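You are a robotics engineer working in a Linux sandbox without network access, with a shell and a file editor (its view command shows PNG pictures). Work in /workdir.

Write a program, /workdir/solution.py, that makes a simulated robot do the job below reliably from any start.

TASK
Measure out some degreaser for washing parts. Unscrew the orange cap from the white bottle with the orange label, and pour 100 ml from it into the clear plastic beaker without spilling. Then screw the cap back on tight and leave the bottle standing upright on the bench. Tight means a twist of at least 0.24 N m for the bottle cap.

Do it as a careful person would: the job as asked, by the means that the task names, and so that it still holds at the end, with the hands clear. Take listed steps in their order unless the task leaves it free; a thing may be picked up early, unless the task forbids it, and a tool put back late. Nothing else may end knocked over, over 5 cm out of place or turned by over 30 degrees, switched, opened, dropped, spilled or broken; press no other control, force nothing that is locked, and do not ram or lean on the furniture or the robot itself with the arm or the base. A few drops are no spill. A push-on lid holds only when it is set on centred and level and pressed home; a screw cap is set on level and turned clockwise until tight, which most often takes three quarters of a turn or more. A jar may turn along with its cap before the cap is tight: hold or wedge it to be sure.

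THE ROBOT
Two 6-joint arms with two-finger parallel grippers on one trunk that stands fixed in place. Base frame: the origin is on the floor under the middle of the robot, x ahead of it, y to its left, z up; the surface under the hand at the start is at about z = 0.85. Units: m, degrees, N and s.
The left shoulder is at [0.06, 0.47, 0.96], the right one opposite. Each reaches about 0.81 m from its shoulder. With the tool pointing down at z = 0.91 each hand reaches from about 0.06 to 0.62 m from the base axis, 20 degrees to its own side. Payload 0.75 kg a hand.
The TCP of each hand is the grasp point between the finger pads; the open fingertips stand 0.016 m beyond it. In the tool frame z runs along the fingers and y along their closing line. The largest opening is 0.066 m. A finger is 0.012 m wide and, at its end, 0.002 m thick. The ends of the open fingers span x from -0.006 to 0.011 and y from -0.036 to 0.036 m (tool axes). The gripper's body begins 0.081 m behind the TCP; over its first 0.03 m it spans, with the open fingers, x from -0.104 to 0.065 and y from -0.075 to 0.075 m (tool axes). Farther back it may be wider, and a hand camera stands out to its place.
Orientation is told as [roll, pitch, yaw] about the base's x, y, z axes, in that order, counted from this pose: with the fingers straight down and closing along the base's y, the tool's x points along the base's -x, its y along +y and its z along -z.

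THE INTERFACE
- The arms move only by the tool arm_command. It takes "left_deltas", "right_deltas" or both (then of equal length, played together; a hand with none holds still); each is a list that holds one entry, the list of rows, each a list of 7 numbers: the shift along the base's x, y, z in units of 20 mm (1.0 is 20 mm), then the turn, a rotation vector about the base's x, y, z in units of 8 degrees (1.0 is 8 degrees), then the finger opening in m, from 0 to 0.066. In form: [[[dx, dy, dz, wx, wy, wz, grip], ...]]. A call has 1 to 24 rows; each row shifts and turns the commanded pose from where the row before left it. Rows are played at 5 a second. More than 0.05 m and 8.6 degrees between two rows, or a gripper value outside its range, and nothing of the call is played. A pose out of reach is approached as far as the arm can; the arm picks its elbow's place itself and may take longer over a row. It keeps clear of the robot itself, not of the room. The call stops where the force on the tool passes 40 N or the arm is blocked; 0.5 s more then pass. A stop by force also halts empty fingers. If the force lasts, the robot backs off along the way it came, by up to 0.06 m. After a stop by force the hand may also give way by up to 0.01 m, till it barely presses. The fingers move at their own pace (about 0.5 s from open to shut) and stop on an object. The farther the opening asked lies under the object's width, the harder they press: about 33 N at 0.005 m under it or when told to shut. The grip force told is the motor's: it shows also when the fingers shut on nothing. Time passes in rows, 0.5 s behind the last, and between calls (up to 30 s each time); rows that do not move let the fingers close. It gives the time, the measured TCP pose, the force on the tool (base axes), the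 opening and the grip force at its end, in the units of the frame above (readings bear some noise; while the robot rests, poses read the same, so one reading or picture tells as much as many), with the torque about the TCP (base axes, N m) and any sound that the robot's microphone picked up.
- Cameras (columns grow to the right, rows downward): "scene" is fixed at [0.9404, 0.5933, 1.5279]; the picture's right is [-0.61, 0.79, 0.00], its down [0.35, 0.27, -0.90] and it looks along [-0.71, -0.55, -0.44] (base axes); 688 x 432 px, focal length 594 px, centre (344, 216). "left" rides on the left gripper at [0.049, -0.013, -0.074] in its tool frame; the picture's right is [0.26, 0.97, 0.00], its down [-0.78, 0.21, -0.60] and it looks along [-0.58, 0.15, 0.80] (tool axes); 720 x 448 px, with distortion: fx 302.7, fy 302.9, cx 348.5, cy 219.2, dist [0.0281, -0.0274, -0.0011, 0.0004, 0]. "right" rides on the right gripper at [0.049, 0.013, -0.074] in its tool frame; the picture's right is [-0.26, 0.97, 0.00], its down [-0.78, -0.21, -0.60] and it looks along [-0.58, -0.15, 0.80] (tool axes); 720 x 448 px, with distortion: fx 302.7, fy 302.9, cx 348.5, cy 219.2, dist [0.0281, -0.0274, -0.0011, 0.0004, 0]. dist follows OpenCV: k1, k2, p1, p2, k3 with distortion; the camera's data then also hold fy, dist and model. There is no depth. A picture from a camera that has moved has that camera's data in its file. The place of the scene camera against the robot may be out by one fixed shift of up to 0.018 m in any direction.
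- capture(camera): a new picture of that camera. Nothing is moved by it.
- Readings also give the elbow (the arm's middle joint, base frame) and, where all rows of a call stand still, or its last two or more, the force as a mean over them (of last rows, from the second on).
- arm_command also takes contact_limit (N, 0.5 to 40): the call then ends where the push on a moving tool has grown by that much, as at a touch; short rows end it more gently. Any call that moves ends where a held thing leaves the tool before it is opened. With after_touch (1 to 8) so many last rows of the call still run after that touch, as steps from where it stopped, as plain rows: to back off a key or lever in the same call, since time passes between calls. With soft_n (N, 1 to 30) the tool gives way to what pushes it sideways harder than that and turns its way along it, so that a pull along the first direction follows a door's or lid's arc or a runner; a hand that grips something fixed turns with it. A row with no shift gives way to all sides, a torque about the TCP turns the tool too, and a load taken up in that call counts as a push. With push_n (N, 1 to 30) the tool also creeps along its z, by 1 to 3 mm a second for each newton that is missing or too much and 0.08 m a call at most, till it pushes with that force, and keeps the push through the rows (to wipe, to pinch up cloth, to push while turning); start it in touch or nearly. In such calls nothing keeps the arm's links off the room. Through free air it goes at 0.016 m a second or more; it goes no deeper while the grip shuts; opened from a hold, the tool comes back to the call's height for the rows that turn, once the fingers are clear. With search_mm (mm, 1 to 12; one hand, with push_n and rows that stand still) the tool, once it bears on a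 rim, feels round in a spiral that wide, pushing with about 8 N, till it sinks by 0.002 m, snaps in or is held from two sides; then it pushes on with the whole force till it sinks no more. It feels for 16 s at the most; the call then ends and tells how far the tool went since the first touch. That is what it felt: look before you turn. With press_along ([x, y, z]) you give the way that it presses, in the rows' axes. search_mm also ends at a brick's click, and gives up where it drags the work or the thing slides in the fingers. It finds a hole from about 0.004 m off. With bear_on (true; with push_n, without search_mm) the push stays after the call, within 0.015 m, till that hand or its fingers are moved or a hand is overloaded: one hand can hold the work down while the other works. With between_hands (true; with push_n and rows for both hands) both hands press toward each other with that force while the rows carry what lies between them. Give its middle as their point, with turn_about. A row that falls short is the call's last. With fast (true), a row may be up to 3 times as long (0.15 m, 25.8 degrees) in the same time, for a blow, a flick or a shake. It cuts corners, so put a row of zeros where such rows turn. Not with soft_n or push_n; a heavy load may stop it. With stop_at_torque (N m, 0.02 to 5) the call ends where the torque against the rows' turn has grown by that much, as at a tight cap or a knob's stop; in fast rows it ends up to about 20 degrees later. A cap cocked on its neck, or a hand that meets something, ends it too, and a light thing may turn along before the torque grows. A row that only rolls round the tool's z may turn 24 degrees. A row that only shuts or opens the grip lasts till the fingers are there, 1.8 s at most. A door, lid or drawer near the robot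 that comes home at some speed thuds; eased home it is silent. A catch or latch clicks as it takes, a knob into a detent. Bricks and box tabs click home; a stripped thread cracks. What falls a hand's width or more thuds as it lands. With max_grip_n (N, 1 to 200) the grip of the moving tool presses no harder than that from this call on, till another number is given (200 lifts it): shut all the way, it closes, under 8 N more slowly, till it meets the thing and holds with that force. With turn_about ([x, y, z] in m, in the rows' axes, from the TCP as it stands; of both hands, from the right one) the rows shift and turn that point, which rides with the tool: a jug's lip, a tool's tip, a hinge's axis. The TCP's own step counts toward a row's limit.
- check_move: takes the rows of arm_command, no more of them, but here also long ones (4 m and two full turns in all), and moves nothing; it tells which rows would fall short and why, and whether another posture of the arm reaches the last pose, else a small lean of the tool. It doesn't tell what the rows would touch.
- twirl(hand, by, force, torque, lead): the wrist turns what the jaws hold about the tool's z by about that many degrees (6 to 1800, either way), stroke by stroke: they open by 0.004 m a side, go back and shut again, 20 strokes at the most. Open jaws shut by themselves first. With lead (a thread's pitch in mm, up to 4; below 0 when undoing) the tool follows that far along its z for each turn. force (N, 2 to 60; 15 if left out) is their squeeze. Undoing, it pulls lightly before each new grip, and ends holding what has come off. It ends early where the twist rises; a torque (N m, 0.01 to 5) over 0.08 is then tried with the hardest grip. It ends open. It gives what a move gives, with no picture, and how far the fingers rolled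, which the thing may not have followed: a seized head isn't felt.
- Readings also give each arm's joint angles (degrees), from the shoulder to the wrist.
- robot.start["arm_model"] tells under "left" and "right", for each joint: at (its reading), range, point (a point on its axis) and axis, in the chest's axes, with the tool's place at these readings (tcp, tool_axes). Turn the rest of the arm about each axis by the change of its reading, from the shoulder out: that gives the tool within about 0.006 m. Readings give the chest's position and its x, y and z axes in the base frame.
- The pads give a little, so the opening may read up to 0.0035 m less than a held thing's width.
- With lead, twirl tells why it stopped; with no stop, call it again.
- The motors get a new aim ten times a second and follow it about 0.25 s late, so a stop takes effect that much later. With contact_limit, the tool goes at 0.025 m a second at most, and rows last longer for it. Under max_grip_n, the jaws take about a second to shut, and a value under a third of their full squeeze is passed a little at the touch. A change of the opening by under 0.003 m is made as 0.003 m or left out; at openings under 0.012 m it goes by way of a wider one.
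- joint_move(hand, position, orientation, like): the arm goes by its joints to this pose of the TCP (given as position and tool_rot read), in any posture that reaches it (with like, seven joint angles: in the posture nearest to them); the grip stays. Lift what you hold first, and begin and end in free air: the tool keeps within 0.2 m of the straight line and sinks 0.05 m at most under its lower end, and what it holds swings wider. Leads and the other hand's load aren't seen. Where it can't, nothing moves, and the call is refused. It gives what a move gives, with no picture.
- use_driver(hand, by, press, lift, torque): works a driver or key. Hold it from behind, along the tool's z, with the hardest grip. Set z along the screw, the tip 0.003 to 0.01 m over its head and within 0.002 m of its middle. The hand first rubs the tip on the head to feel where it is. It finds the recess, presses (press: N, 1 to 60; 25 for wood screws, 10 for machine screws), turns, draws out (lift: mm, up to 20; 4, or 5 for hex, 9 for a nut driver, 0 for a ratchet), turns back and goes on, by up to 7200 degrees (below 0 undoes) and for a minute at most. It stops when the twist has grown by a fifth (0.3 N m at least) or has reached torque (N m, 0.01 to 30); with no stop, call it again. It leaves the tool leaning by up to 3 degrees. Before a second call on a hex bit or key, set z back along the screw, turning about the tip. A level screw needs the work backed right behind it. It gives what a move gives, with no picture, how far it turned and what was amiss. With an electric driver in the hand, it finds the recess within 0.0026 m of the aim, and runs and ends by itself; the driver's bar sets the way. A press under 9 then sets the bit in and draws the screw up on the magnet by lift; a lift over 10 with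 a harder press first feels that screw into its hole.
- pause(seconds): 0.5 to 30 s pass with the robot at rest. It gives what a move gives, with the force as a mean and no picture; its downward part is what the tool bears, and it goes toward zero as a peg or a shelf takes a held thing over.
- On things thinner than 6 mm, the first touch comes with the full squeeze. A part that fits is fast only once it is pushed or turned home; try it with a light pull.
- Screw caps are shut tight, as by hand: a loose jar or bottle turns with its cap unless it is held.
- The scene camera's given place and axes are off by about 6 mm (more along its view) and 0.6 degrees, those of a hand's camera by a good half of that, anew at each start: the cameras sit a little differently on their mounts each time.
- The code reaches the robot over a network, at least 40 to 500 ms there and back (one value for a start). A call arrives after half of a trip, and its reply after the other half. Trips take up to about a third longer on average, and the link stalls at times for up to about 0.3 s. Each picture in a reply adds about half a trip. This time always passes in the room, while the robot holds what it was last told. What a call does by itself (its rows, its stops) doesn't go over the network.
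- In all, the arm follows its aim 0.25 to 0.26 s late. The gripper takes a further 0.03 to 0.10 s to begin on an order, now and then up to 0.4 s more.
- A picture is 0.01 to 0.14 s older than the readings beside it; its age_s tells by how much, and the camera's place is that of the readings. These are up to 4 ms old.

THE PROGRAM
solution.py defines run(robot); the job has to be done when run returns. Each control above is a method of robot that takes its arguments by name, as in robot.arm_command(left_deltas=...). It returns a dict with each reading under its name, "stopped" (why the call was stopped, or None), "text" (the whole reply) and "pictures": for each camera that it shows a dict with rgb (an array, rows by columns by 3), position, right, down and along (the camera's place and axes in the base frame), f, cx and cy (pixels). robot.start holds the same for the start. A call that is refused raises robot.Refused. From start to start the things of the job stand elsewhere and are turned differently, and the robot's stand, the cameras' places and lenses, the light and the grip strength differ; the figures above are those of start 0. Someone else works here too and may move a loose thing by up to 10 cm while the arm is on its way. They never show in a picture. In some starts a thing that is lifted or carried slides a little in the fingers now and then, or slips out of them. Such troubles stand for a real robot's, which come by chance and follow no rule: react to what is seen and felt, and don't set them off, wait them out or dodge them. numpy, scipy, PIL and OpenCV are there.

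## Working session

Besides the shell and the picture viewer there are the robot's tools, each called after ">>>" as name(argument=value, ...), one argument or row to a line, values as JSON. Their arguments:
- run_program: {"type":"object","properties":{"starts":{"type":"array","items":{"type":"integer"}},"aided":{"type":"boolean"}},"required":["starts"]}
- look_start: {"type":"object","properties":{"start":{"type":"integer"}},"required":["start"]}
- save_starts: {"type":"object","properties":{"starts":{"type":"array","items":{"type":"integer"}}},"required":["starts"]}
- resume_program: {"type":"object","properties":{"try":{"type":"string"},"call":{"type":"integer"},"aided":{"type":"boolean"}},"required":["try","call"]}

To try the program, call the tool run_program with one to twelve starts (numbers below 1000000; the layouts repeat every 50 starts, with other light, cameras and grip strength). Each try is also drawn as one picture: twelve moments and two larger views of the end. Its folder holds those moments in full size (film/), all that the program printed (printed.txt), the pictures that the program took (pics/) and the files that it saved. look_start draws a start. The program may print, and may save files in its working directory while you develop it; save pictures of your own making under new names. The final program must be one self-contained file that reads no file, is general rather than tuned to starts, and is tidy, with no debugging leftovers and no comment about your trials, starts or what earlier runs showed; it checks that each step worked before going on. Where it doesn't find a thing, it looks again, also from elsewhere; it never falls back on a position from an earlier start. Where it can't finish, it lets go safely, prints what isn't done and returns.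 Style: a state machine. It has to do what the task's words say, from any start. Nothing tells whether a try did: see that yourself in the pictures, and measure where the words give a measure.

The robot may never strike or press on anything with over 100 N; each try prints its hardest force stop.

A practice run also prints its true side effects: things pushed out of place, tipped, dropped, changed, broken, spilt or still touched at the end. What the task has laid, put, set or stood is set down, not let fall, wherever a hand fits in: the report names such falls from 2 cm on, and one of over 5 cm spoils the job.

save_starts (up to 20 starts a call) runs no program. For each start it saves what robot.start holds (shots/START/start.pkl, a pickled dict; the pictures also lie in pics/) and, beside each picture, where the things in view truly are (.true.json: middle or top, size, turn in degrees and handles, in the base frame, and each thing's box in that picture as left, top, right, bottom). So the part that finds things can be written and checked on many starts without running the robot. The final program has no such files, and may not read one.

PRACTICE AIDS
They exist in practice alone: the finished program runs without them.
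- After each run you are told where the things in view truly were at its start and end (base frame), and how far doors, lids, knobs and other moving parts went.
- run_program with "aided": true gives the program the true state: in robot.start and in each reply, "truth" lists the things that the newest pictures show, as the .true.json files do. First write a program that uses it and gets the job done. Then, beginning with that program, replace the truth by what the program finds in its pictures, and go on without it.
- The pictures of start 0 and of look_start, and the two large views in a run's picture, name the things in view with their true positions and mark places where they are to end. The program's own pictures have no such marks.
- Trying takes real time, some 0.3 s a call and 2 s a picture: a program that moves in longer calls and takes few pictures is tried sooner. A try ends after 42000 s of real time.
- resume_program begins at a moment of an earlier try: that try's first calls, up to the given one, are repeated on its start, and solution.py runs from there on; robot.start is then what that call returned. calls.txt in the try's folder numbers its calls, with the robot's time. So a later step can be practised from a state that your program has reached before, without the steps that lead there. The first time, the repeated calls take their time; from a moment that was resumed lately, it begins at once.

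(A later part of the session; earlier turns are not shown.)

```bash
cd /workdir && cat src/c_find.py src/d_level.py
```

```text
# ---------------------------------------------------------------- finding the things

def body(view, pose, top):
    points, normal, cue = outline(view, pose, BODY, any_edge, 140, [top])
    keep = points[:, 2] < BODY[-1][0] - 0.002
    return points[keep], normal[keep], cue


def from_below(view, pose):
    return (view.eye - pose.at(BODY[-1][0])) @ pose.axis < 0


def closed_bottle(view, pose, play=0.0):
    top = RING[:1] + tuple((height + play, radius) for height, radius in CAP)
    return [outline(view, pose, top, orange_edge, 56, [BODY] if from_below(view, pose) else []),
            body(view, pose, top)]


def open_bottle(view, pose):
    if from_below(view, pose):
        return [outline(view, pose, RING, orange_edge, 48, [BODY]), body(view, pose, RING + NECK[1:])]
    return [outline(view, pose, RING, orange_edge, 48, [NECK]), body(view, pose, RING + NECK[1:]),
            hoop(view, pose, MOUTH, BORE, dark_inside, 32)]


def held_bottle(view, pose, capped):
    """The bottle's sides, shoulder and orange top, as the hand that holds it sees them from below."""
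    points, normal, cue = outline(view, pose, BODY, any_edge, 200)
    top = points[:, 2] > BODY[2][0] - 0.002
    return [(points[~top], normal[~top], cue), (points[top], normal[top], white_inside),
            outline(view, pose, RING[:1] + CAP if capped else RING, orange_edge, 64, [BODY])]


def leaning_bottle(view, pose, capped):
    """The bottle's cap or the near half of its ring, its sides and its foot, as seen from far above."""
    top, outward, _ = outline(view, pose, RING[:1] + CAP if capped else RING, orange_edge, 56)
    near = capped | (top[:, :2] @ pose.inverse.place(view.eye)[:2] > 0)
    points, normal, cue = body(view, pose, RING + (CAP if capped else NECK[1:]))
    foot = points[:, 2] < 0.008
    return [(top[near], outward[near], orange_edge), (points[~foot], normal[~foot], cue), (points[foot], normal[foot], white_inside)]


def loose_cap(view, pose):
    return [outline(view, pose, CAP, orange_edge, 72)]


def beaker(view, pose):
    return [hoop(view, pose, RIM, RIM_RADIUS, white_line, 72), outline(view, pose, BEAKER, dim_inside, 128, [BEAKER_TOP])]


def orange_spots(view):
    """Places of what could be the cap, judged by colour and size."""
    spots = []
    for level in (0.085, 0.13, 0.18):
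        mask = cv2.morphologyEx((view.orange > level).astype(np.uint8), cv2.MORPH_OPEN, np.ones((3, 3)))
        for edge in cv2.findContours(mask, cv2.RETR_EXTERNAL, cv2.CHAIN_APPROX_NONE)[0]:
            if cv2.contourArea(edge) > 60:
                rays = view.rays(edge[:, 0].astype(float))
                middle = unit(rays.max(0) + rays.min(0))
                spot = view.eye + middle * 0.0195 / np.linalg.norm(np.cross(rays, middle), axis=1).max()
                if all(norm(spot - other) > 0.06 * norm(spot - view.eye) for other in spots):
                    spots.append(spot)
    return spots


def whiteness(view, pose):
    """The share of the bottle's shoulder, on the camera's side, that looks white."""
    points = pose.place(np.vstack([circle(0.140, 0.028, 24), circle(0.148, 0.024, 24)]))
    outward = points - pose.at(0.144)
    uv = view.project(points[outward @ (view.eye - pose.at(0.144)) > 0])
    colours = sample(view.smooth, uv[view.shows(uv)]) if view.shows(uv).sum() > 5 else np.zeros((1, 3))
    return float(np.mean((colours.min(1) > 0.62 * colours.max(1)) & (colours.max(1) > 60)))


def find_bottle(view):
    """The pose of the capped bottle standing in view, or None."""
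    best, found = 0.0, None
    for spot in orange_spots(view):
        distance, rise = norm(spot - view.eye), BENCH + CAP_MIDDLE - spot[2]
        if abs(rise) > 0.03 + 0.15 * distance:
            continue
        if not view.on_hand:
            spot = spot + (spot - view.eye) * rise / (spot - view.eye)[2]
        if not in_work_area(spot):
            continue
        prior, rise = Pose([spot[0], spot[1], BENCH]), view.doubt * (distance + 0.25)
        pose = fit(view, Pose(spot - CAP_MIDDLE * UP), lambda p: closed_bottle(view, p)[:1], CAP_MIDDLE,
                   (7, 4, 2), 0.3, rise, prior=prior)
        if support(view, pose, closed_bottle(view, pose)[:1]) < 0.3:
            continue
        if view.on_hand:
            pose = best_of(view, closed_bottle(view, pose)[1:], leaned(pose, CAP_MIDDLE, 12, 1.5))
        pose = fit(view, pose, lambda p: closed_bottle(view, p), CAP_MIDDLE,
                   (6, 4, 3, 2) if view.on_hand else (4, 3, 2), 0.3, rise, 8 if view.on_hand else 0.5, prior)
        contours = closed_bottle(view, pose)
        cap, white = (support(view, pose, [c]) for c in contours)
        merit = cap + white + whiteness(view, pose)
        if len(contours[0][0]) >= 28 and cap > 0.65 and white > 0.4 and merit > max(best, 2.15):
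            best, found = merit, pose
    return found


def in_work_area(point):
    return 0.18 < point[0] < 0.72 and -0.45 < point[1] < 0.40


def find_beaker(view, near=None):
    """The pose of the beaker, by its white rim; None if it isn't in view."""
    ridges = np.clip((blur(view.pale, 0.8) - blur(view.pale, 2.5)) / 0.15, -0.5, 1) * (1 - view.hidden)
    ridges = blur(ridges, 0.8)
    spans = ((0.2, 0.7), (-0.42, 0.25)) if near is None else [(c - 0.13, c + 0.13) for c in near[:2]]
    heights = np.arange(-0.03, 0.031, 0.01) if view.on_hand else [0.0]
    grid = np.stack(np.meshgrid(*(np.arange(a, b, 0.003) for a, b in spans), BENCH + np.array(heights)), -1).reshape(-1, 3)
    grid = grid[view.shows(view.project(grid + RIM * UP), 0)]
    if not len(grid):
        return None
    score = 0
    for point in circle(RIM, RIM_RADIUS, 28):
        score = score + sample(ridges, view.project(grid + point))
    best, found = 0.0, None
    for _ in range(5):
        pose = prior = Pose(grid[score.argmax()])
        score[np.linalg.norm(grid - pose.p, axis=1) < 0.02] = -np.inf
        rise = view.doubt * norm(pose.p - view.eye)
        pose = fit(view, pose, lambda p: beaker(view, p)[:1], RIM, (5, 3, 2), 0.05, rise, 4 if view.on_hand else 0.5, prior)
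        rim = beaker(view, pose)[:1]
        inner, outer = ([hoop(view, pose, RIM, RIM_RADIUS * k, white_line, 72)] for k in (0.8, 1.2))
        merit = support(view, pose, rim) - 0.5 * (support(view, pose, inner) + support(view, pose, outer))
        if len(rim[0][0]) >= 30 and merit > best:
            best, found = merit, pose
    return found if best > (0.6 if view.on_hand else 0.4) else None


def refind(view, guess, contours_of, pivot, slide=0.012, lean=6.0):
    """The pose of a thing that is known to lie about at 'guess', and the support of each contour."""
    pose = best_of(view, contours_of(view, guess), slid(view, guess, pivot, slide))
    pose = fit(view, pose, lambda p: contours_of(view, p), pivot, (6, 4), slide, slide, lean, guess)
    pose = best_of(view, contours_of(view, pose), leaned(pose, pivot, lean, 1.0))
    pose = fit(view, pose, lambda p: contours_of(view, p), pivot, (4, 3, 2, 2), slide, slide, lean, guess)
    return pose, [support(view, pose, [contour]) for contour in contours_of(view, pose)]


def track_bottle(view, guess):
    """The capped bottle, looked for first where it is thought to be and then all over the picture."""
    if view.shows(view.project(guess.at(CAP_MIDDLE))):
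        pose, (cap, white) = refind(view, guess, closed_bottle, CAP_MIDDLE, 0.015)
        if cap > 0.8 and white > 0.6:
            return pose
    return find_bottle(view)


def track_cap(view, guess):
    """The bottle as its cap would close it: a loose cap stands higher on the neck, and the pose is raised with it."""
    fits = []
    for play in (0.0, 0.002, 0.004):
        pose, (cap, white) = refind(view, guess, partial(closed_bottle, play=play), CAP_MIDDLE, 0.015)
        fits.append((cap * (white > 0.6), play, pose.shifted(play * pose.axis)))
        if fits[-1][0] > 0.93:
            break
    sure, _, pose = max(fits)
    return pose if sure > 0.75 else find_bottle(view) or (pose if sure > 0.55 else None)


def find_lying_cap(view, guess):
    """The cap on the bench, looked for first where it is thought to be and then all over the picture; None if it isn't seen."""
    middle = guess.at(CAP_MIDDLE)
    for spot in [middle] + sorted(orange_spots(view), key=lambda other: norm(other - middle)):
        on_bench = abs(spot[2] - middle[2]) < 0.02 + 0.1 * norm(spot - view.eye)
        if on_bench and norm(spot - middle) < 0.5 and view.shows(view.project(spot)):
            pose, (sure,) = refind(view, guess.shifted(spot - middle), loose_cap, CAP_MIDDLE, 0.012, 1.0)
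            if sure > 0.75 and len(loose_cap(view, pose)[0][0]) > 40:
                return guess.shifted(pose.at(CAP_MIDDLE) - middle)
    return None


def track_open_bottle(view, guess, slide=0.012):
    """The open bottle, looked for first where it is thought to be, then farther off and leaning every way."""
    best, found = 0.0, None
    for start, reach in [(guess, slide)] + [(pose, slide + 0.028) for pose in leaned(guess, MOUTH, 8, 8)]:
        pose, (ring, white, *_) = refind(view, start, open_bottle, MOUTH, reach, 5)
        if ring > 0.8 and white > 0.65:
            return pose
        if ring > 0.5 and white > 0.4 and ring + white > best:
            best, found = ring + white, pose
    return found


def grip_at(height, depth=0.0, lean=0.0):
    """The bottle in the right tool's frame: held at some height over its foot, and so far out and leaning away."""
    axes = turn([0, lean - 90, 0])
    return Pose(depth * UP - height * axes[:, 2], axes)


def find_hold(view, capped):
    """The bottle in the right tool's frame, by that hand's camera; None if the picture doesn't tell."""
    contours_of = partial(held_bottle, view, capped=capped)

    def merit(pose):
        return np.dot([support(view, pose, [contour]) for contour in contours_of(pose)], (1.0, 0.7, 0.5))

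    rough = []
    for height, lean in product(np.arange(0.08, 0.135, 0.01), range(-30, 31, 12)):
        steps = product(np.arange(-0.004, 0.005, 0.002), np.arange(-0.02, 0.011, 0.002), range(-5, 6, 2))
        trials = [view.tool @ grip_at(height + up, depth, lean + more) for up, depth, more in steps]
        rough.append(best_of(view, contours_of(view.tool @ grip_at(height, 0, lean)), trials))
    fits = [fit(view, pose, contours_of, 0.1, (8, 5, 3, 2), 0.003, 0.004, 2) for pose in sorted(rough, key=merit)[-12:]]
    pose = max(fits, key=merit)
    return view.tool.inverse @ pose if merit(pose) > 1.1 else None


def find_leaning(view, grip, height, capped):
    """The bottle that is held at the place 'grip', some height over its foot, however it leans; None if it isn't seen."""
    contours_of = partial(leaning_bottle, view, capped=capped)

    def merit(pose):
        return np.dot([support(view, pose, [contour]) for contour in contours_of(pose)], (1.0, 1.0, 0.5))

    starts = leaned(Pose(grip - height * UP), height, 27, 4.5)
    rough = [best_of(view, contours_of(start), slid(view, start, height, 0.018)) for start in starts]
    pose = max((fit(view, pose, contours_of, height, (5, 3, 2, 2), 0.008, 0.008, 8) for pose in sorted(rough, key=merit)[-8:]), key=merit)
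    return pose if merit(pose) > 1.8 else None


def track_beaker(view, guess):
    """The beaker, looked for first where it is thought to be and then round about."""
    for search in (lambda: guess, lambda: find_beaker(view, guess.p), lambda: find_beaker(view)):
        start = search()
        if start:
            pose, (rim, wall) = refind(view, start, beaker, RIM, 0.008)
            if rim > 0.6 and wall > 0.4:
                return pose
    return None


def grounded(view, pose, pivot, height):
    """The pose, slid along the line of sight till its foot is at some height."""
    sight = pose.at(pivot) - view.eye
    return pose.shifted(sight * (height - pose.p[2]) / sight[2])


def edge_gap(view, foot):
    """How far a bottle stands from the bench's front edge, where the warm cork ends; None if that isn't in view."""
    gaps, sides = np.arange(0.0, 0.40, 0.002), np.arange(-0.3, 0.3, 0.004)[:, None]
    warmth = np.log((view.smooth[..., 0] + 30) / (view.smooth[..., 2] + 30))
    best, found = 0.15, None
    for skew in np.arange(-0.12, 0.121, 0.02):
        flat = np.stack(np.broadcast_arrays(skew * sides - gaps, sides, 0.0), -1)
        uv = view.project(Pose(foot.p, swing(UP, foot.axis)).place(flat))
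        values, shown = sample(warmth, uv), view.shows(uv)
        counted = shown[:, :-6] & shown[:, 6:]
        step = ((values[:, :-6] - values[:, 6:]) * counted).sum(0) / np.maximum(counted.sum(0), 60)
        step = gaussian_filter1d(step, 1.5)
        if step.max() > best:
            best, found = step.max(), float(gaps[step.argmax() + 3])
    behind, _, above = (view.eye - foot.p) * [-1, 1, 1]
    return found and found - BENCH_FACE * max(behind - found, 0) / above


def finger_edges(view, tool):
    """The edges of the open fingers' ends, as the hand's own camera sees them."""
    contours = []
    for side in (1, -1):
        outer, inner = np.array([[0.0055, side * 0.0352, 0.0224], [-0.0055, side * 0.0352, 0.0224]])
        lines = (outer + np.outer(np.linspace(0.002, 0.030, 24), [0.221, side * 0.374, -1]),
                 outer + np.outer(np.linspace(0.15, 0.85, 8), inner - outer),
                 inner + np.outer(np.linspace(0.003, 0.035, 24), [-0.196, 0, -1]))
        middle = view.project(tool.place([0, side * 0.042, -0.01]))
        for points in lines:
            uv = view.project(tool.place(points))
            contours.append((points, normals(uv, np.gradient(uv, axis=0), middle)))
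    return [(*map(np.vstack, zip(*contours)), dark_inside)]


def camera_error(view, tool):
    """How far a hand's camera sits from its given place (tool axes), and how well the picture bears that out."""
    steps = np.arange(-0.010, 0.0101, 0.001)
    trials = [tool.shifted(tool.R @ [x, y, z]) for x in steps for y in steps for z in (-0.005, 0, 0.005)]
    seen = best_of(view, finger_edges(view, tool), trials)
    seen = fit(view, seen, lambda p: finger_edges(view, p), 0, (8, 5, 3, 2), 0.005, 0.005, prior=tool)
    return -tool.inverse.place(seen.p), support(view, seen, finger_edges(view, seen))


# ---------------------------------------------------------------- reading the level

LEVELS = np.arange(-0.004, 0.042, 0.00025)
POOL_RADIUS, POOL_FLOOR, ML_PER_METRE = 0.040, 0.0012, 5100.0


def wall_tint(view, pose):
    """How blue the picture is along the beaker's far wall, a row for each of LEVELS; nan where it is hidden."""
    around = np.radians(bearing(pose.inverse.place(view.eye)) + np.arange(130, 231))
    points = np.stack(np.broadcast_arrays(POOL_RADIUS * np.cos(around), POOL_RADIUS * np.sin(around), LEVELS[:, None]), -1)
    uv = view.project(pose.place(points))
    colours = np.log(sample(view.smooth, uv) + 15)
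    return np.where(view.shows(uv), colours[..., 2] - colours[..., 0], np.nan)


def volume_of(tint):
    """The level lies where the tint falls. The deeper the pool, the bluer it is; a shallow one reads as nothing."""
    tint = tint[:, np.isfinite(tint).all(0)]
    if tint.shape[1] < 30:
        raise Setback("the level is not in view")
    profile = np.median(tint, 1)
    fall = -gaussian_filter1d(profile, 4, order=1, mode="nearest") * (LEVELS > POOL_FLOOR + 0.003)
    top = fall.argmax()
    if fall[top] < 0.0055 or np.median(profile[:top]) - np.median(profile[top:]) < 0.02 + 2.5 * LEVELS[top]:
        return 0.0
    weight = np.maximum(fall - 0.6 * fall[top], 0) * (abs(LEVELS - LEVELS[top]) < 0.003)
    return float(np.average(LEVELS, weights=weight) - POOL_FLOOR) * ML_PER_METRE
```

```bash
cd /workdir && cat src/e_arms.py src/f_plan.py
```

```text
# ---------------------------------------------------------------- arms

SHOULDER = {"left": np.array([0.06, 0.47, 0.96]), "right": np.array([0.06, -0.47, 0.96])}
UPPER_ARM, FOREARM, HAND, ELBOW_SET = 0.3059, 0.300, 0.200, 11.31
JOINT_LIMITS = np.array([(-175, 175), (-104, 70), (-90, 90), (22, 178), (-175, 175), (-105, 126), (-175, 175)])
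WRIST_BEND = {"left": 1, "right": -1}
DOWN = np.diag([-1.0, 1.0, -1.0])
OPEN = 0.066


def pointing(azimuth, pitch, roll=0.0):
    """Tool axes with the fingers toward 'azimuth', 'pitch' below level, rolled about their own line."""
    return turn(azimuth * UP) @ turn([0, pitch - 90, 0]) @ DOWN @ turn(roll * UP)


def told(axes):
    """Tool axes as the robot tells them: roll, pitch and yaw."""
    m = axes @ DOWN
    yaw = bearing(m[:, 0])
    m = turn(-yaw * UP) @ m
    return [bearing([m[1, 1], -m[1, 2]]), bearing([m[0, 0], -m[2, 0]]), yaw]


def joints_for(side, pose):
    """The joint angles at a tool pose, in the posture that this arm works in; None if out of reach."""
    wrist = pose.at(-HAND) - SHOULDER[side]
    cosine = (wrist @ wrist - UPPER_ARM ** 2 - FOREARM ** 2) / (2 * UPPER_ARM * FOREARM)
    if abs(cosine) > 1:
        return None
    elbow = math.acos(cosine)
    upper = angle(wrist, UP) - math.degrees(math.atan2(FOREARM * math.sin(elbow), UPPER_ARM + FOREARM * cosine))
    forearm = turn(bearing(wrist) * UP) @ turn([0, upper + math.degrees(elbow), 0])
    hand = forearm.T @ pose.R
    twist, bend, roll = bearing(hand[:, 2]), angle(hand[:, 2], UP), bearing(hand[2] * [-1, 1, 0])
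    if WRIST_BEND[side] < 0:
        twist, bend, roll = twist + 180, -bend, roll + 180
    mirror = -WRIST_BEND[side]
    angles = [mirror * bearing(wrist), upper - ELBOW_SET, 0, math.degrees(elbow) + ELBOW_SET, mirror * twist, bend, mirror * roll]
    return (np.array(angles) + 180) % 360 - 180


def pose_at(side, angles):
    """The tool's pose at some joint angles."""
    swivel, twist, roll = -WRIST_BEND[side] * angles[[0, 4, 6]]
    upper_arm = turn(swivel * UP) @ turn([0, angles[1] + ELBOW_SET, 0])
    forearm = upper_arm @ turn([0, angles[3] - ELBOW_SET, 0])
    hand = forearm @ turn(twist * UP) @ turn([0, angles[5], 0]) @ turn(roll * UP)
    return Pose(SHOULDER[side] + (UPPER_ARM * upper_arm + FOREARM * forearm + HAND * hand) @ UP, hand)


def room(side, pose):
    """Degrees left at a tool pose to the nearest joint limit, or to a straight wrist, where the arm sticks."""
    angles = joints_for(side, pose)
    if angles is None:
        return -90.0
    return min((angles - JOINT_LIMITS[:, 0]).min(), (JOINT_LIMITS[:, 1] - angles).min(),
               abs(angles[5]) - 6, 110 - abs(angles[4]))


def between(a, b, count):
    """Poses along the straight way from a to b."""
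    spin = turn_of(b.R @ a.R.T)
    return [Pose(a.p + t * (b.p - a.p), turn(t * spin) @ a.R) for t in np.linspace(0, 1, count)]


def strides(shift, spin, pace):
    """A move as rows of (shift, spin) that go 'pace' at most."""
    count = math.ceil(max(norm(shift) / pace, norm(spin) / min(8.0, 400 * pace), 1))
    return [(np.divide(shift, count), np.divide(spin, count))] * count


class Arm:
    """One arm. Its soft joints leave the tool off its aim, so goals are reached by the readings."""

    def __init__(self, rig, side):
        self.rig, self.side = rig, side
        self.aim = self.pose
        self.opening = OPEN if self.read("grip_force") < 5 else 0.0
        self.camera_error, self.camera_known = np.zeros(3), 0.5

    def read(self, name):
        return self.rig.readings[f"{self.side}_{name}"]

    @property
    def pose(self):
        return Pose(self.read("position"), Rotation.from_euler("xyz", self.read("tool_rot"), degrees=True).as_matrix() @ DOWN)

    @property
    def width(self):
        return self.read("gripper_width")

    @property
    def wrist(self):
        return self.read("joint angles")[6]

    @property
    def twist(self):
        """The torque against a clockwise roll."""
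        return -float(np.dot(self.read("ft_torque"), self.pose.axis))

    def holds(self, widths):
        return self.opening == 0 and widths[0] < self.width < widths[1]

    def look(self, settle=0.5):
        """A picture of this hand's camera, whose true place is taken from where it sees the open fingers."""
        if settle:
            self.rig.call("pause", seconds=settle)
        picture, tool = self.rig.picture(self.side), self.pose
        if self.camera_known < 0.85 and self.opening == OPEN and self.width > OPEN - 0.0005:
            error, known = camera_error(View(picture), tool)
            if known > self.camera_known:
                self.camera_error, self.camera_known = error, known
        return View({**picture, "position": picture["position"] + tool.R @ self.camera_error}, tool, self.width)

    def follow(self, steps, **options):
        """Shifts and turns the aim by a (shift, spin) for each row. False if the arm was stopped or fell short."""
        rows = [[float(x) for x in (*np.divide(shift, 0.02), *np.divide(spin, 8), self.opening)] for shift, spin in steps]
        for done in range(0, len(rows), 24):
            reply = self.rig.call("arm_command", **{f"{self.side}_deltas": [rows[done:done + 24]]}, **options)
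            if reply["stopped"] or "out of reach" in reply["text"] and np.any(steps):
                self.aim = self.pose
                return False
        for shift, spin in steps:
            self.aim = self.aim.turned(turn(spin)).shifted(shift)
        return True

    def play(self, shift, spin, count, **options):
        return self.follow([(np.divide(shift, count), np.divide(spin, count))] * count, **options)

    def nudge(self, shift, spin=(0.0, 0.0, 0.0), pace=0.01):
        """Moves the aim by 'pace' a row at most."""
        return self.follow(strides(shift, spin, pace))

    def go(self, goal, pace=0.02, within=0.004, tries=4):
        """Goes straight to a pose in free air, till the readings lie within so much of it. The aim leads only so far."""
        for _ in range(tries):
            shift, spin = goal.p - self.pose.p, turn_of(goal.R @ self.pose.R.T)
            if norm(shift) < within and norm(spin) < 400 * within:
                break
            aim = np.clip(self.aim.p + shift, goal.p - [0.03, 0.03, 0.015], goal.p + [0.03, 0.03, 0.08])
            if not self.nudge(aim - self.aim.p, spin, pace):
                raise Setback(f"the {self.side} arm was stopped on its way")

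    def rise(self, height):
        """Goes straight up. The aim has to lead by some centimetres before the shoulder's friction gives."""
        goal = self.pose.p[2] + height
        while self.pose.p[2] < goal - 0.003:
            lead = self.aim.p[2] - self.pose.p[2]
            if lead > 0.085 or not self.nudge(np.clip(goal - self.pose.p[2], 0.006, 0.02) * UP, pace=0.005):
                self.ease(min(self.aim.p[2] - self.pose.p[2], 0.04))
                raise Setback(f"the {self.side} hand does not rise")

    def settle(self, goal, within):
        """Goes to a pose till at least its height is right. The arm sticks and jumps, so that may take several goes."""
        for _ in range(10):
            self.go(goal, 0.004, 0.0, 1)
            if abs(goal.p[2] - self.pose.p[2]) < within:
                break

    def ease(self, lead):
        """Sets the aim so far over the tool, so that it neither presses nor pulls much."""
        self.nudge((self.pose.p[2] + lead - self.aim.p[2]) * UP, pace=0.006)

    def land(self):
        """Lowers what the hand holds, without turning it, till the hand no longer follows its aim."""
        heights, axes = [self.pose.p[2]], self.pose.R
        while len(heights) < 30:
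            self.nudge(-0.006 * UP, 0.6 * turn_of(axes @ self.pose.R.T), 0.003)
            heights.append(self.pose.p[2])
            lead = 0.012 if heights[0] - heights[-1] > 0.005 else -0.016
            if len(heights) > 2 and heights[-3] - heights[-1] < 0.003 and self.aim.p[2] < heights[-1] + lead:
                return
        raise Setback(f"the {self.side} hand does not feel the bench")

    def flex(self, shift):
        """The step that moves the tool sideways by the wrist alone, whose light joints follow finer than the arm's."""
        lever = HAND * self.aim.axis
        spin = np.degrees(np.cross(lever, shift)) / HAND ** 2
        return np.cross(np.radians(spin), lever), spin

    def steer(self, shift):
        """Moves the tool a little sideways, till the readings have gone that far or something holds it."""
        goal, asked = self.pose.p + shift, np.zeros(3)
        for _ in range(6):
            step = self.flex(goal - self.pose.p)
            if norm(step[0]) < 0.0005 or norm(asked) > norm(shift) + 0.002:
                break
            self.follow([step])
            asked += step[0]

    def rub(self, shift, advance, count=18):
        """Moves sideways and along the tool's z, rolling to and fro so that what it holds slides rather than sticks."""
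        step, spin = self.flex(shift / count)
        self.follow([(step + self.aim.axis * advance / count, spin + self.aim.axis * (8 if row % 6 < 3 else -8)) for row in range(count)])

    def roll(self, degrees, advance=0.0, rate=20.0, **options):
        """Turns the wrist alone about the tool's z and moves along it."""
        return self.play(advance * self.aim.axis, degrees * self.aim.axis, math.ceil(abs(degrees) / rate) or 1, **options)

    def swing_to(self, goal):
        """Goes with all joints turning evenly, so that the wrist unwinds and none meets its end. Friction may read as a push."""
        end = joints_for(self.side, goal)
        if end is None:
            raise Setback(f"the {self.side} arm does not reach that far")
        for pace in (0.03, 0.012):
            start = np.array(self.read("joint angles"))
            legs = np.linspace(start, end, math.ceil(abs(end - start).max() / 20) + 2)
            poses = [self.aim] + [pose_at(self.side, angles) for angles in legs[1:]]
            if self.follow([row for a, b in zip(poses, poses[1:]) for row in strides(b.p - a.p, turn_of(b.R @ a.R.T), pace)]):
                return
        raise Setback(f"the {self.side} arm was stopped on its way")

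    def flip_to(self, goal):
        """Gets the wrist into its working posture on the way to a pose."""
        reply = self.rig.call("joint_move", hand=self.side, position=goal.p.tolist(), orientation=told(goal.R),
                              like=joints_for(self.side, goal).tolist())
        self.aim = self.pose if reply["stopped"] else goal
        if reply["stopped"]:
            raise Setback(f"the {self.side} arm was stopped on its way")

    def grip(self, opening):
        self.opening = opening
        self.play(np.zeros(3), np.zeros(3), 3)


class Rig:
    """The robot with its latest readings."""

    def __init__(self, robot):
        self.robot, self.readings = robot, dict(robot.start)
        self.left, self.right = Arm(self, "left"), Arm(self, "right")

    def call(self, name, **arguments):
        try:
            reply = getattr(self.robot, name)(**arguments)
        except self.robot.Refused as refusal:
            raise Setback(f"{name} was refused: {refusal}") from None
        self.readings.update(reply)
        return reply

    @property
    def time(self):
        return self.readings["time_s"]

    def picture(self, camera):
        return self.call("capture", camera=camera)["pictures"][camera]

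    def scene(self):
        return View(self.picture("scene"))


# ---------------------------------------------------------------- planning

GRIP_HEIGHT, GOOD_GRIP, HIGHEST_GRIP = 0.090, 0.105, 0.124
LEAST_GAP, SAFE_GAP, FREE_FRONT = 0.048, 0.09, 0.18  # from the bench's front edge
LEFT_REACH, MOST_STRETCH, LIFTING_REACH, LIFTING_ELBOW = 0.455, 0.035, 0.70, 74
STREAM_THROW, HAND_GAP = 0.012, 0.026
WRIST_END, OVER_BOTTLE = 165, 0.24
# (tilt, height of the mouth over the rim): as low as bottle and hand allow, since a long stream scatters.
SPOUT = ((0, 0.216), (20, 0.21), (40, 0.175), (58, 0.122), (66, 0.082), (70, 0.062), (75, 0.05), (82, 0.039), (90, 0.032), (100, 0.028))
GAZE_RAY = (-0.18, 0.32, 1.0)
CAMERA = np.array([0.0486, -0.0129, -0.0741])
PARK = Pose([0.42, 0.43, 1.16], pointing(0, 80, -90))


def block(xs, ys, zs):
    return np.stack(np.meshgrid(*(np.linspace(a, b, math.ceil((b - a) / 0.02) + 1) for a, b in (xs, ys, zs))), -1).reshape(-1, 3)


HAND_SHAPE = np.vstack([finger(1, OPEN), finger(-1, OPEN), finger(1, OPEN) * [1, 0.8, 0.75], finger(-1, OPEN) * [1, 0.8, 0.75],
                        block((-0.036, 0.036), (-0.075, 0.075), (-0.111, -0.07)),
                        block((-0.104, 0.065), (-0.035, 0.035), (-0.111, -0.07)),
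                        block((-0.04, 0.04), (-0.045, 0.045), (-0.25, -0.111))])


def gap_to(beaker_at, points):
    """The least distance from some points to the beaker."""
    beside = np.linalg.norm(points[:, :2] - beaker_at[:2], axis=1) - RIM_RADIUS
    return float(np.hypot(np.maximum(beside, 0), np.maximum(points[:, 2] - BENCH - RIM, 0)).min())


def side_grip(place, azimuth, height=GRIP_HEIGHT, back=0.0):
    """The right tool's pose at a bottle that stands at 'place'. Far back it dips, as its camera looks upward."""
    return Pose([place[0], place[1], BENCH + height] - back * heading(azimuth), pointing(azimuth, 15 * (back > 0.1)))


def berth(place, beaker_at):
    """(cost, azimuth) of the best way for the right hand to hold a bottle at 'place'; None if there is none."""
    straight = bearing(place - SHOULDER["right"])
    options = []
    for azimuth in straight + np.arange(-60, 41, 4):
        poses = [side_grip(place, azimuth, *at) for at in ((GRIP_HEIGHT, 0), (0.175, 0), (0.175, 0.08))]
        gap = gap_to(beaker_at, poses[0].place(HAND_SHAPE))
        ease = min(room("right", pose) for pose in poses)
        if gap > 0.005 and ease > 4 and poses[2].at(-HAND)[0] > 0.10:
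            tightness = np.interp(gap, (0.005, 0.018, 0.04), (7.0, 1.8, 0.0))
            options.append((abs(azimuth - straight + 8) / 40 + tightness + max(14 - ease, 0) / 8, azimuth))
    return min(options, default=None)


def strain(tool):
    """How hard it is for the right arm to lift the bottle at some pose; over 1 it may stall."""
    angles = joints_for("right", tool)
    elbow = 0 if angles is None else angles[3]
    return max((norm((tool.p - SHOULDER["right"])[:2]) - LIFTING_REACH) / 0.027, (LIFTING_ELBOW - elbow) / 10, 0)


def stretch_to(place):
    """How far a place lies beyond where the left hand works from above with ease."""
    return norm((place - SHOULDER["left"])[:2]) - LEFT_REACH


def stand_for(bottle_at, beaker_at, edge, to_left):
    """(place, azimuth) where both hands can work on the bottle, clear of the beaker and of the bench's edge.

    Places are as the right arm reads them; 'to_left' takes them to the left arm's.
    """
    grid = [(x, y) for x in edge + np.arange(LEAST_GAP + 0.006, FREE_FRONT, 0.01) for y in np.arange(0.04, 0.27, 0.01)]
    options = []
    for x, y in [bottle_at[:2]] + grid:
        place = np.array([x, y, BENCH])
        stretch = stretch_to(place + to_left)
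        way = berth(place, beaker_at) if -0.07 < stretch < MOST_STRETCH and x > edge + LEAST_GAP else None
        if way and norm((place - beaker_at)[:2]) > 0.12:
            distance = norm((place - bottle_at)[:2])
            risks = np.maximum([stretch / 0.016, 1.3 * strain(side_grip(place, way[1])), (edge + SAFE_GAP - x) / 0.024], 0)
            options.append((way[0] + 5 * distance + (distance > 0) + risks @ risks, len(options), place, way[1]))
    if not options:
        raise Setback("no place is free where both hands reach the bottle")
    return min(options)[2:]


def before_cap(bottle, axes):
    """The left tool's pose from which its camera sees the cap between the open fingers."""
    return Pose(bottle.at(CAP_TOP) + axes @ [0.02, 0, -0.08], axes)


def cap_grip(start, goal):
    """The best axes of the left tool for carrying the bottle by its cap from one place to another."""
    straight = bearing(start - SHOULDER["left"])

    def merit(axes):
        poses = [Pose(place + (CAP_TOP + rise) * UP, axes) for place in (start, (start + goal) / 2, goal) for rise in (0, 0.06)]
        poses.append(before_cap(Pose(start), axes))
        return min(min(room("left", pose) for pose in poses), 18) - angle(axes[:, 2], -UP) / 20

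    return max((pointing(straight + off, pitch) for off in (0, 15, 30) for pitch in range(25, 86, 5)), key=merit)


def way_down(cap, things):
    """The left tool's pose at a cap on the bench, rolled so that the hand keeps clear of some points."""
    for roll in range(15 - WRIST_END, WRIST_END, 30):
        tool = Pose(cap.at(CAP_TOP), swing(UP, cap.axis) @ pointing(bearing(cap.p - SHOULDER["left"]), 90, roll))
        reached = min(room("left", tool), room("left", tool.shifted(OVER_BOTTLE * UP))) > 4
        if reached and cdist(tool.place(HAND_SHAPE), things).min() > 0.015:
            return tool
    raise Setback("the left hand has no way to the cap's place")


def holding(bottle, azimuth, held):
    """The right tool's pose at a standing bottle, as high on it as it is held now."""
    return Pose(bottle.at(held.p[0]), swing(UP, bottle.axis) @ pointing(azimuth, 0))


def gazing(eye, point, ray, up):
    """The left tool's pose with its camera at 'eye', 'point' along 'ray' and upward toward 'up' (tool axes)."""
    def frame(ahead, above):
        side = unit(np.cross(ahead, above))
        return np.c_[unit(ahead), side, np.cross(unit(ahead), side)]

    axes = frame(np.subtract(point, eye), UP) @ frame(ray, up).T
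    return Pose(eye - axes @ CAMERA, axes)


def tipped(rim, azimuth, tilt, held):
    """The right tool's pose with the bottle tilted to the left over the rim; farther up and back where the hand would come near it."""
    mouth = rim + np.interp(tilt, *np.transpose(SPOUT)) * UP - STREAM_THROW * heading(azimuth + 90)
    axes = pointing(azimuth, 0, -tilt)
    tool = Pose(mouth - axes @ held.at(MOUTH), axes)
    lack = np.clip(HAND_GAP - gap_to(rim, tool.place(HAND_SHAPE) + (BENCH + RIM - rim[2]) * UP), 0, 0.018)
    return tool.shifted(lack * (0.8 * UP - 0.7 * heading(azimuth)))


def pour_way(rim, held, edge):
    """The best azimuth of the right hand for pouring. The bottle's foot swings low, so it keeps to the bench's free front."""
    straight = bearing(rim - SHOULDER["right"])

    def merit(azimuth):
        poses = [tipped(rim, azimuth, tilt, held) for tilt in (0, 50, 75, 100)]
        behind = max(0.14 - min(pose.at(-HAND)[0] for pose in poses), 0)
        beyond = max((poses[-1] @ held).p[0] - max(rim[0] - 0.03, edge + FREE_FRONT), 0)
        return min(min(room("right", pose) for pose in poses), 20) - abs(azimuth - straight + 25) / 6 - 200 * behind - 600 * beyond

    return max(straight + np.arange(-70, 11, 2), key=merit)


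def lookout(point, nearest, elevation):
    """The left tool's pose for watching the beaker past its shut fingers; farther back and flatter where it is far off."""
    straight, options = bearing(SHOULDER["left"] - point), []
    for distance in np.arange(nearest, 0.52, 0.01):
        height = max(nearest * math.sin(math.radians(elevation)), 0.42 * distance)
        for azimuth in straight + np.arange(-30, 31, 10):
            eye = point + math.sqrt(distance ** 2 - height ** 2) * heading(azimuth) + height * UP
            pose = gazing(eye, point, GAZE_RAY, (0, 1, 0))
            ease = min(room("left", pose), room("left", pose.shifted(0.04 * UP)), 20)
            options.append((150 * distance + abs(azimuth - straight) / 10 - ease + 200 * max(0.26 - pose.p[0], 0), len(options), pose))
    return min(options)[2]
```

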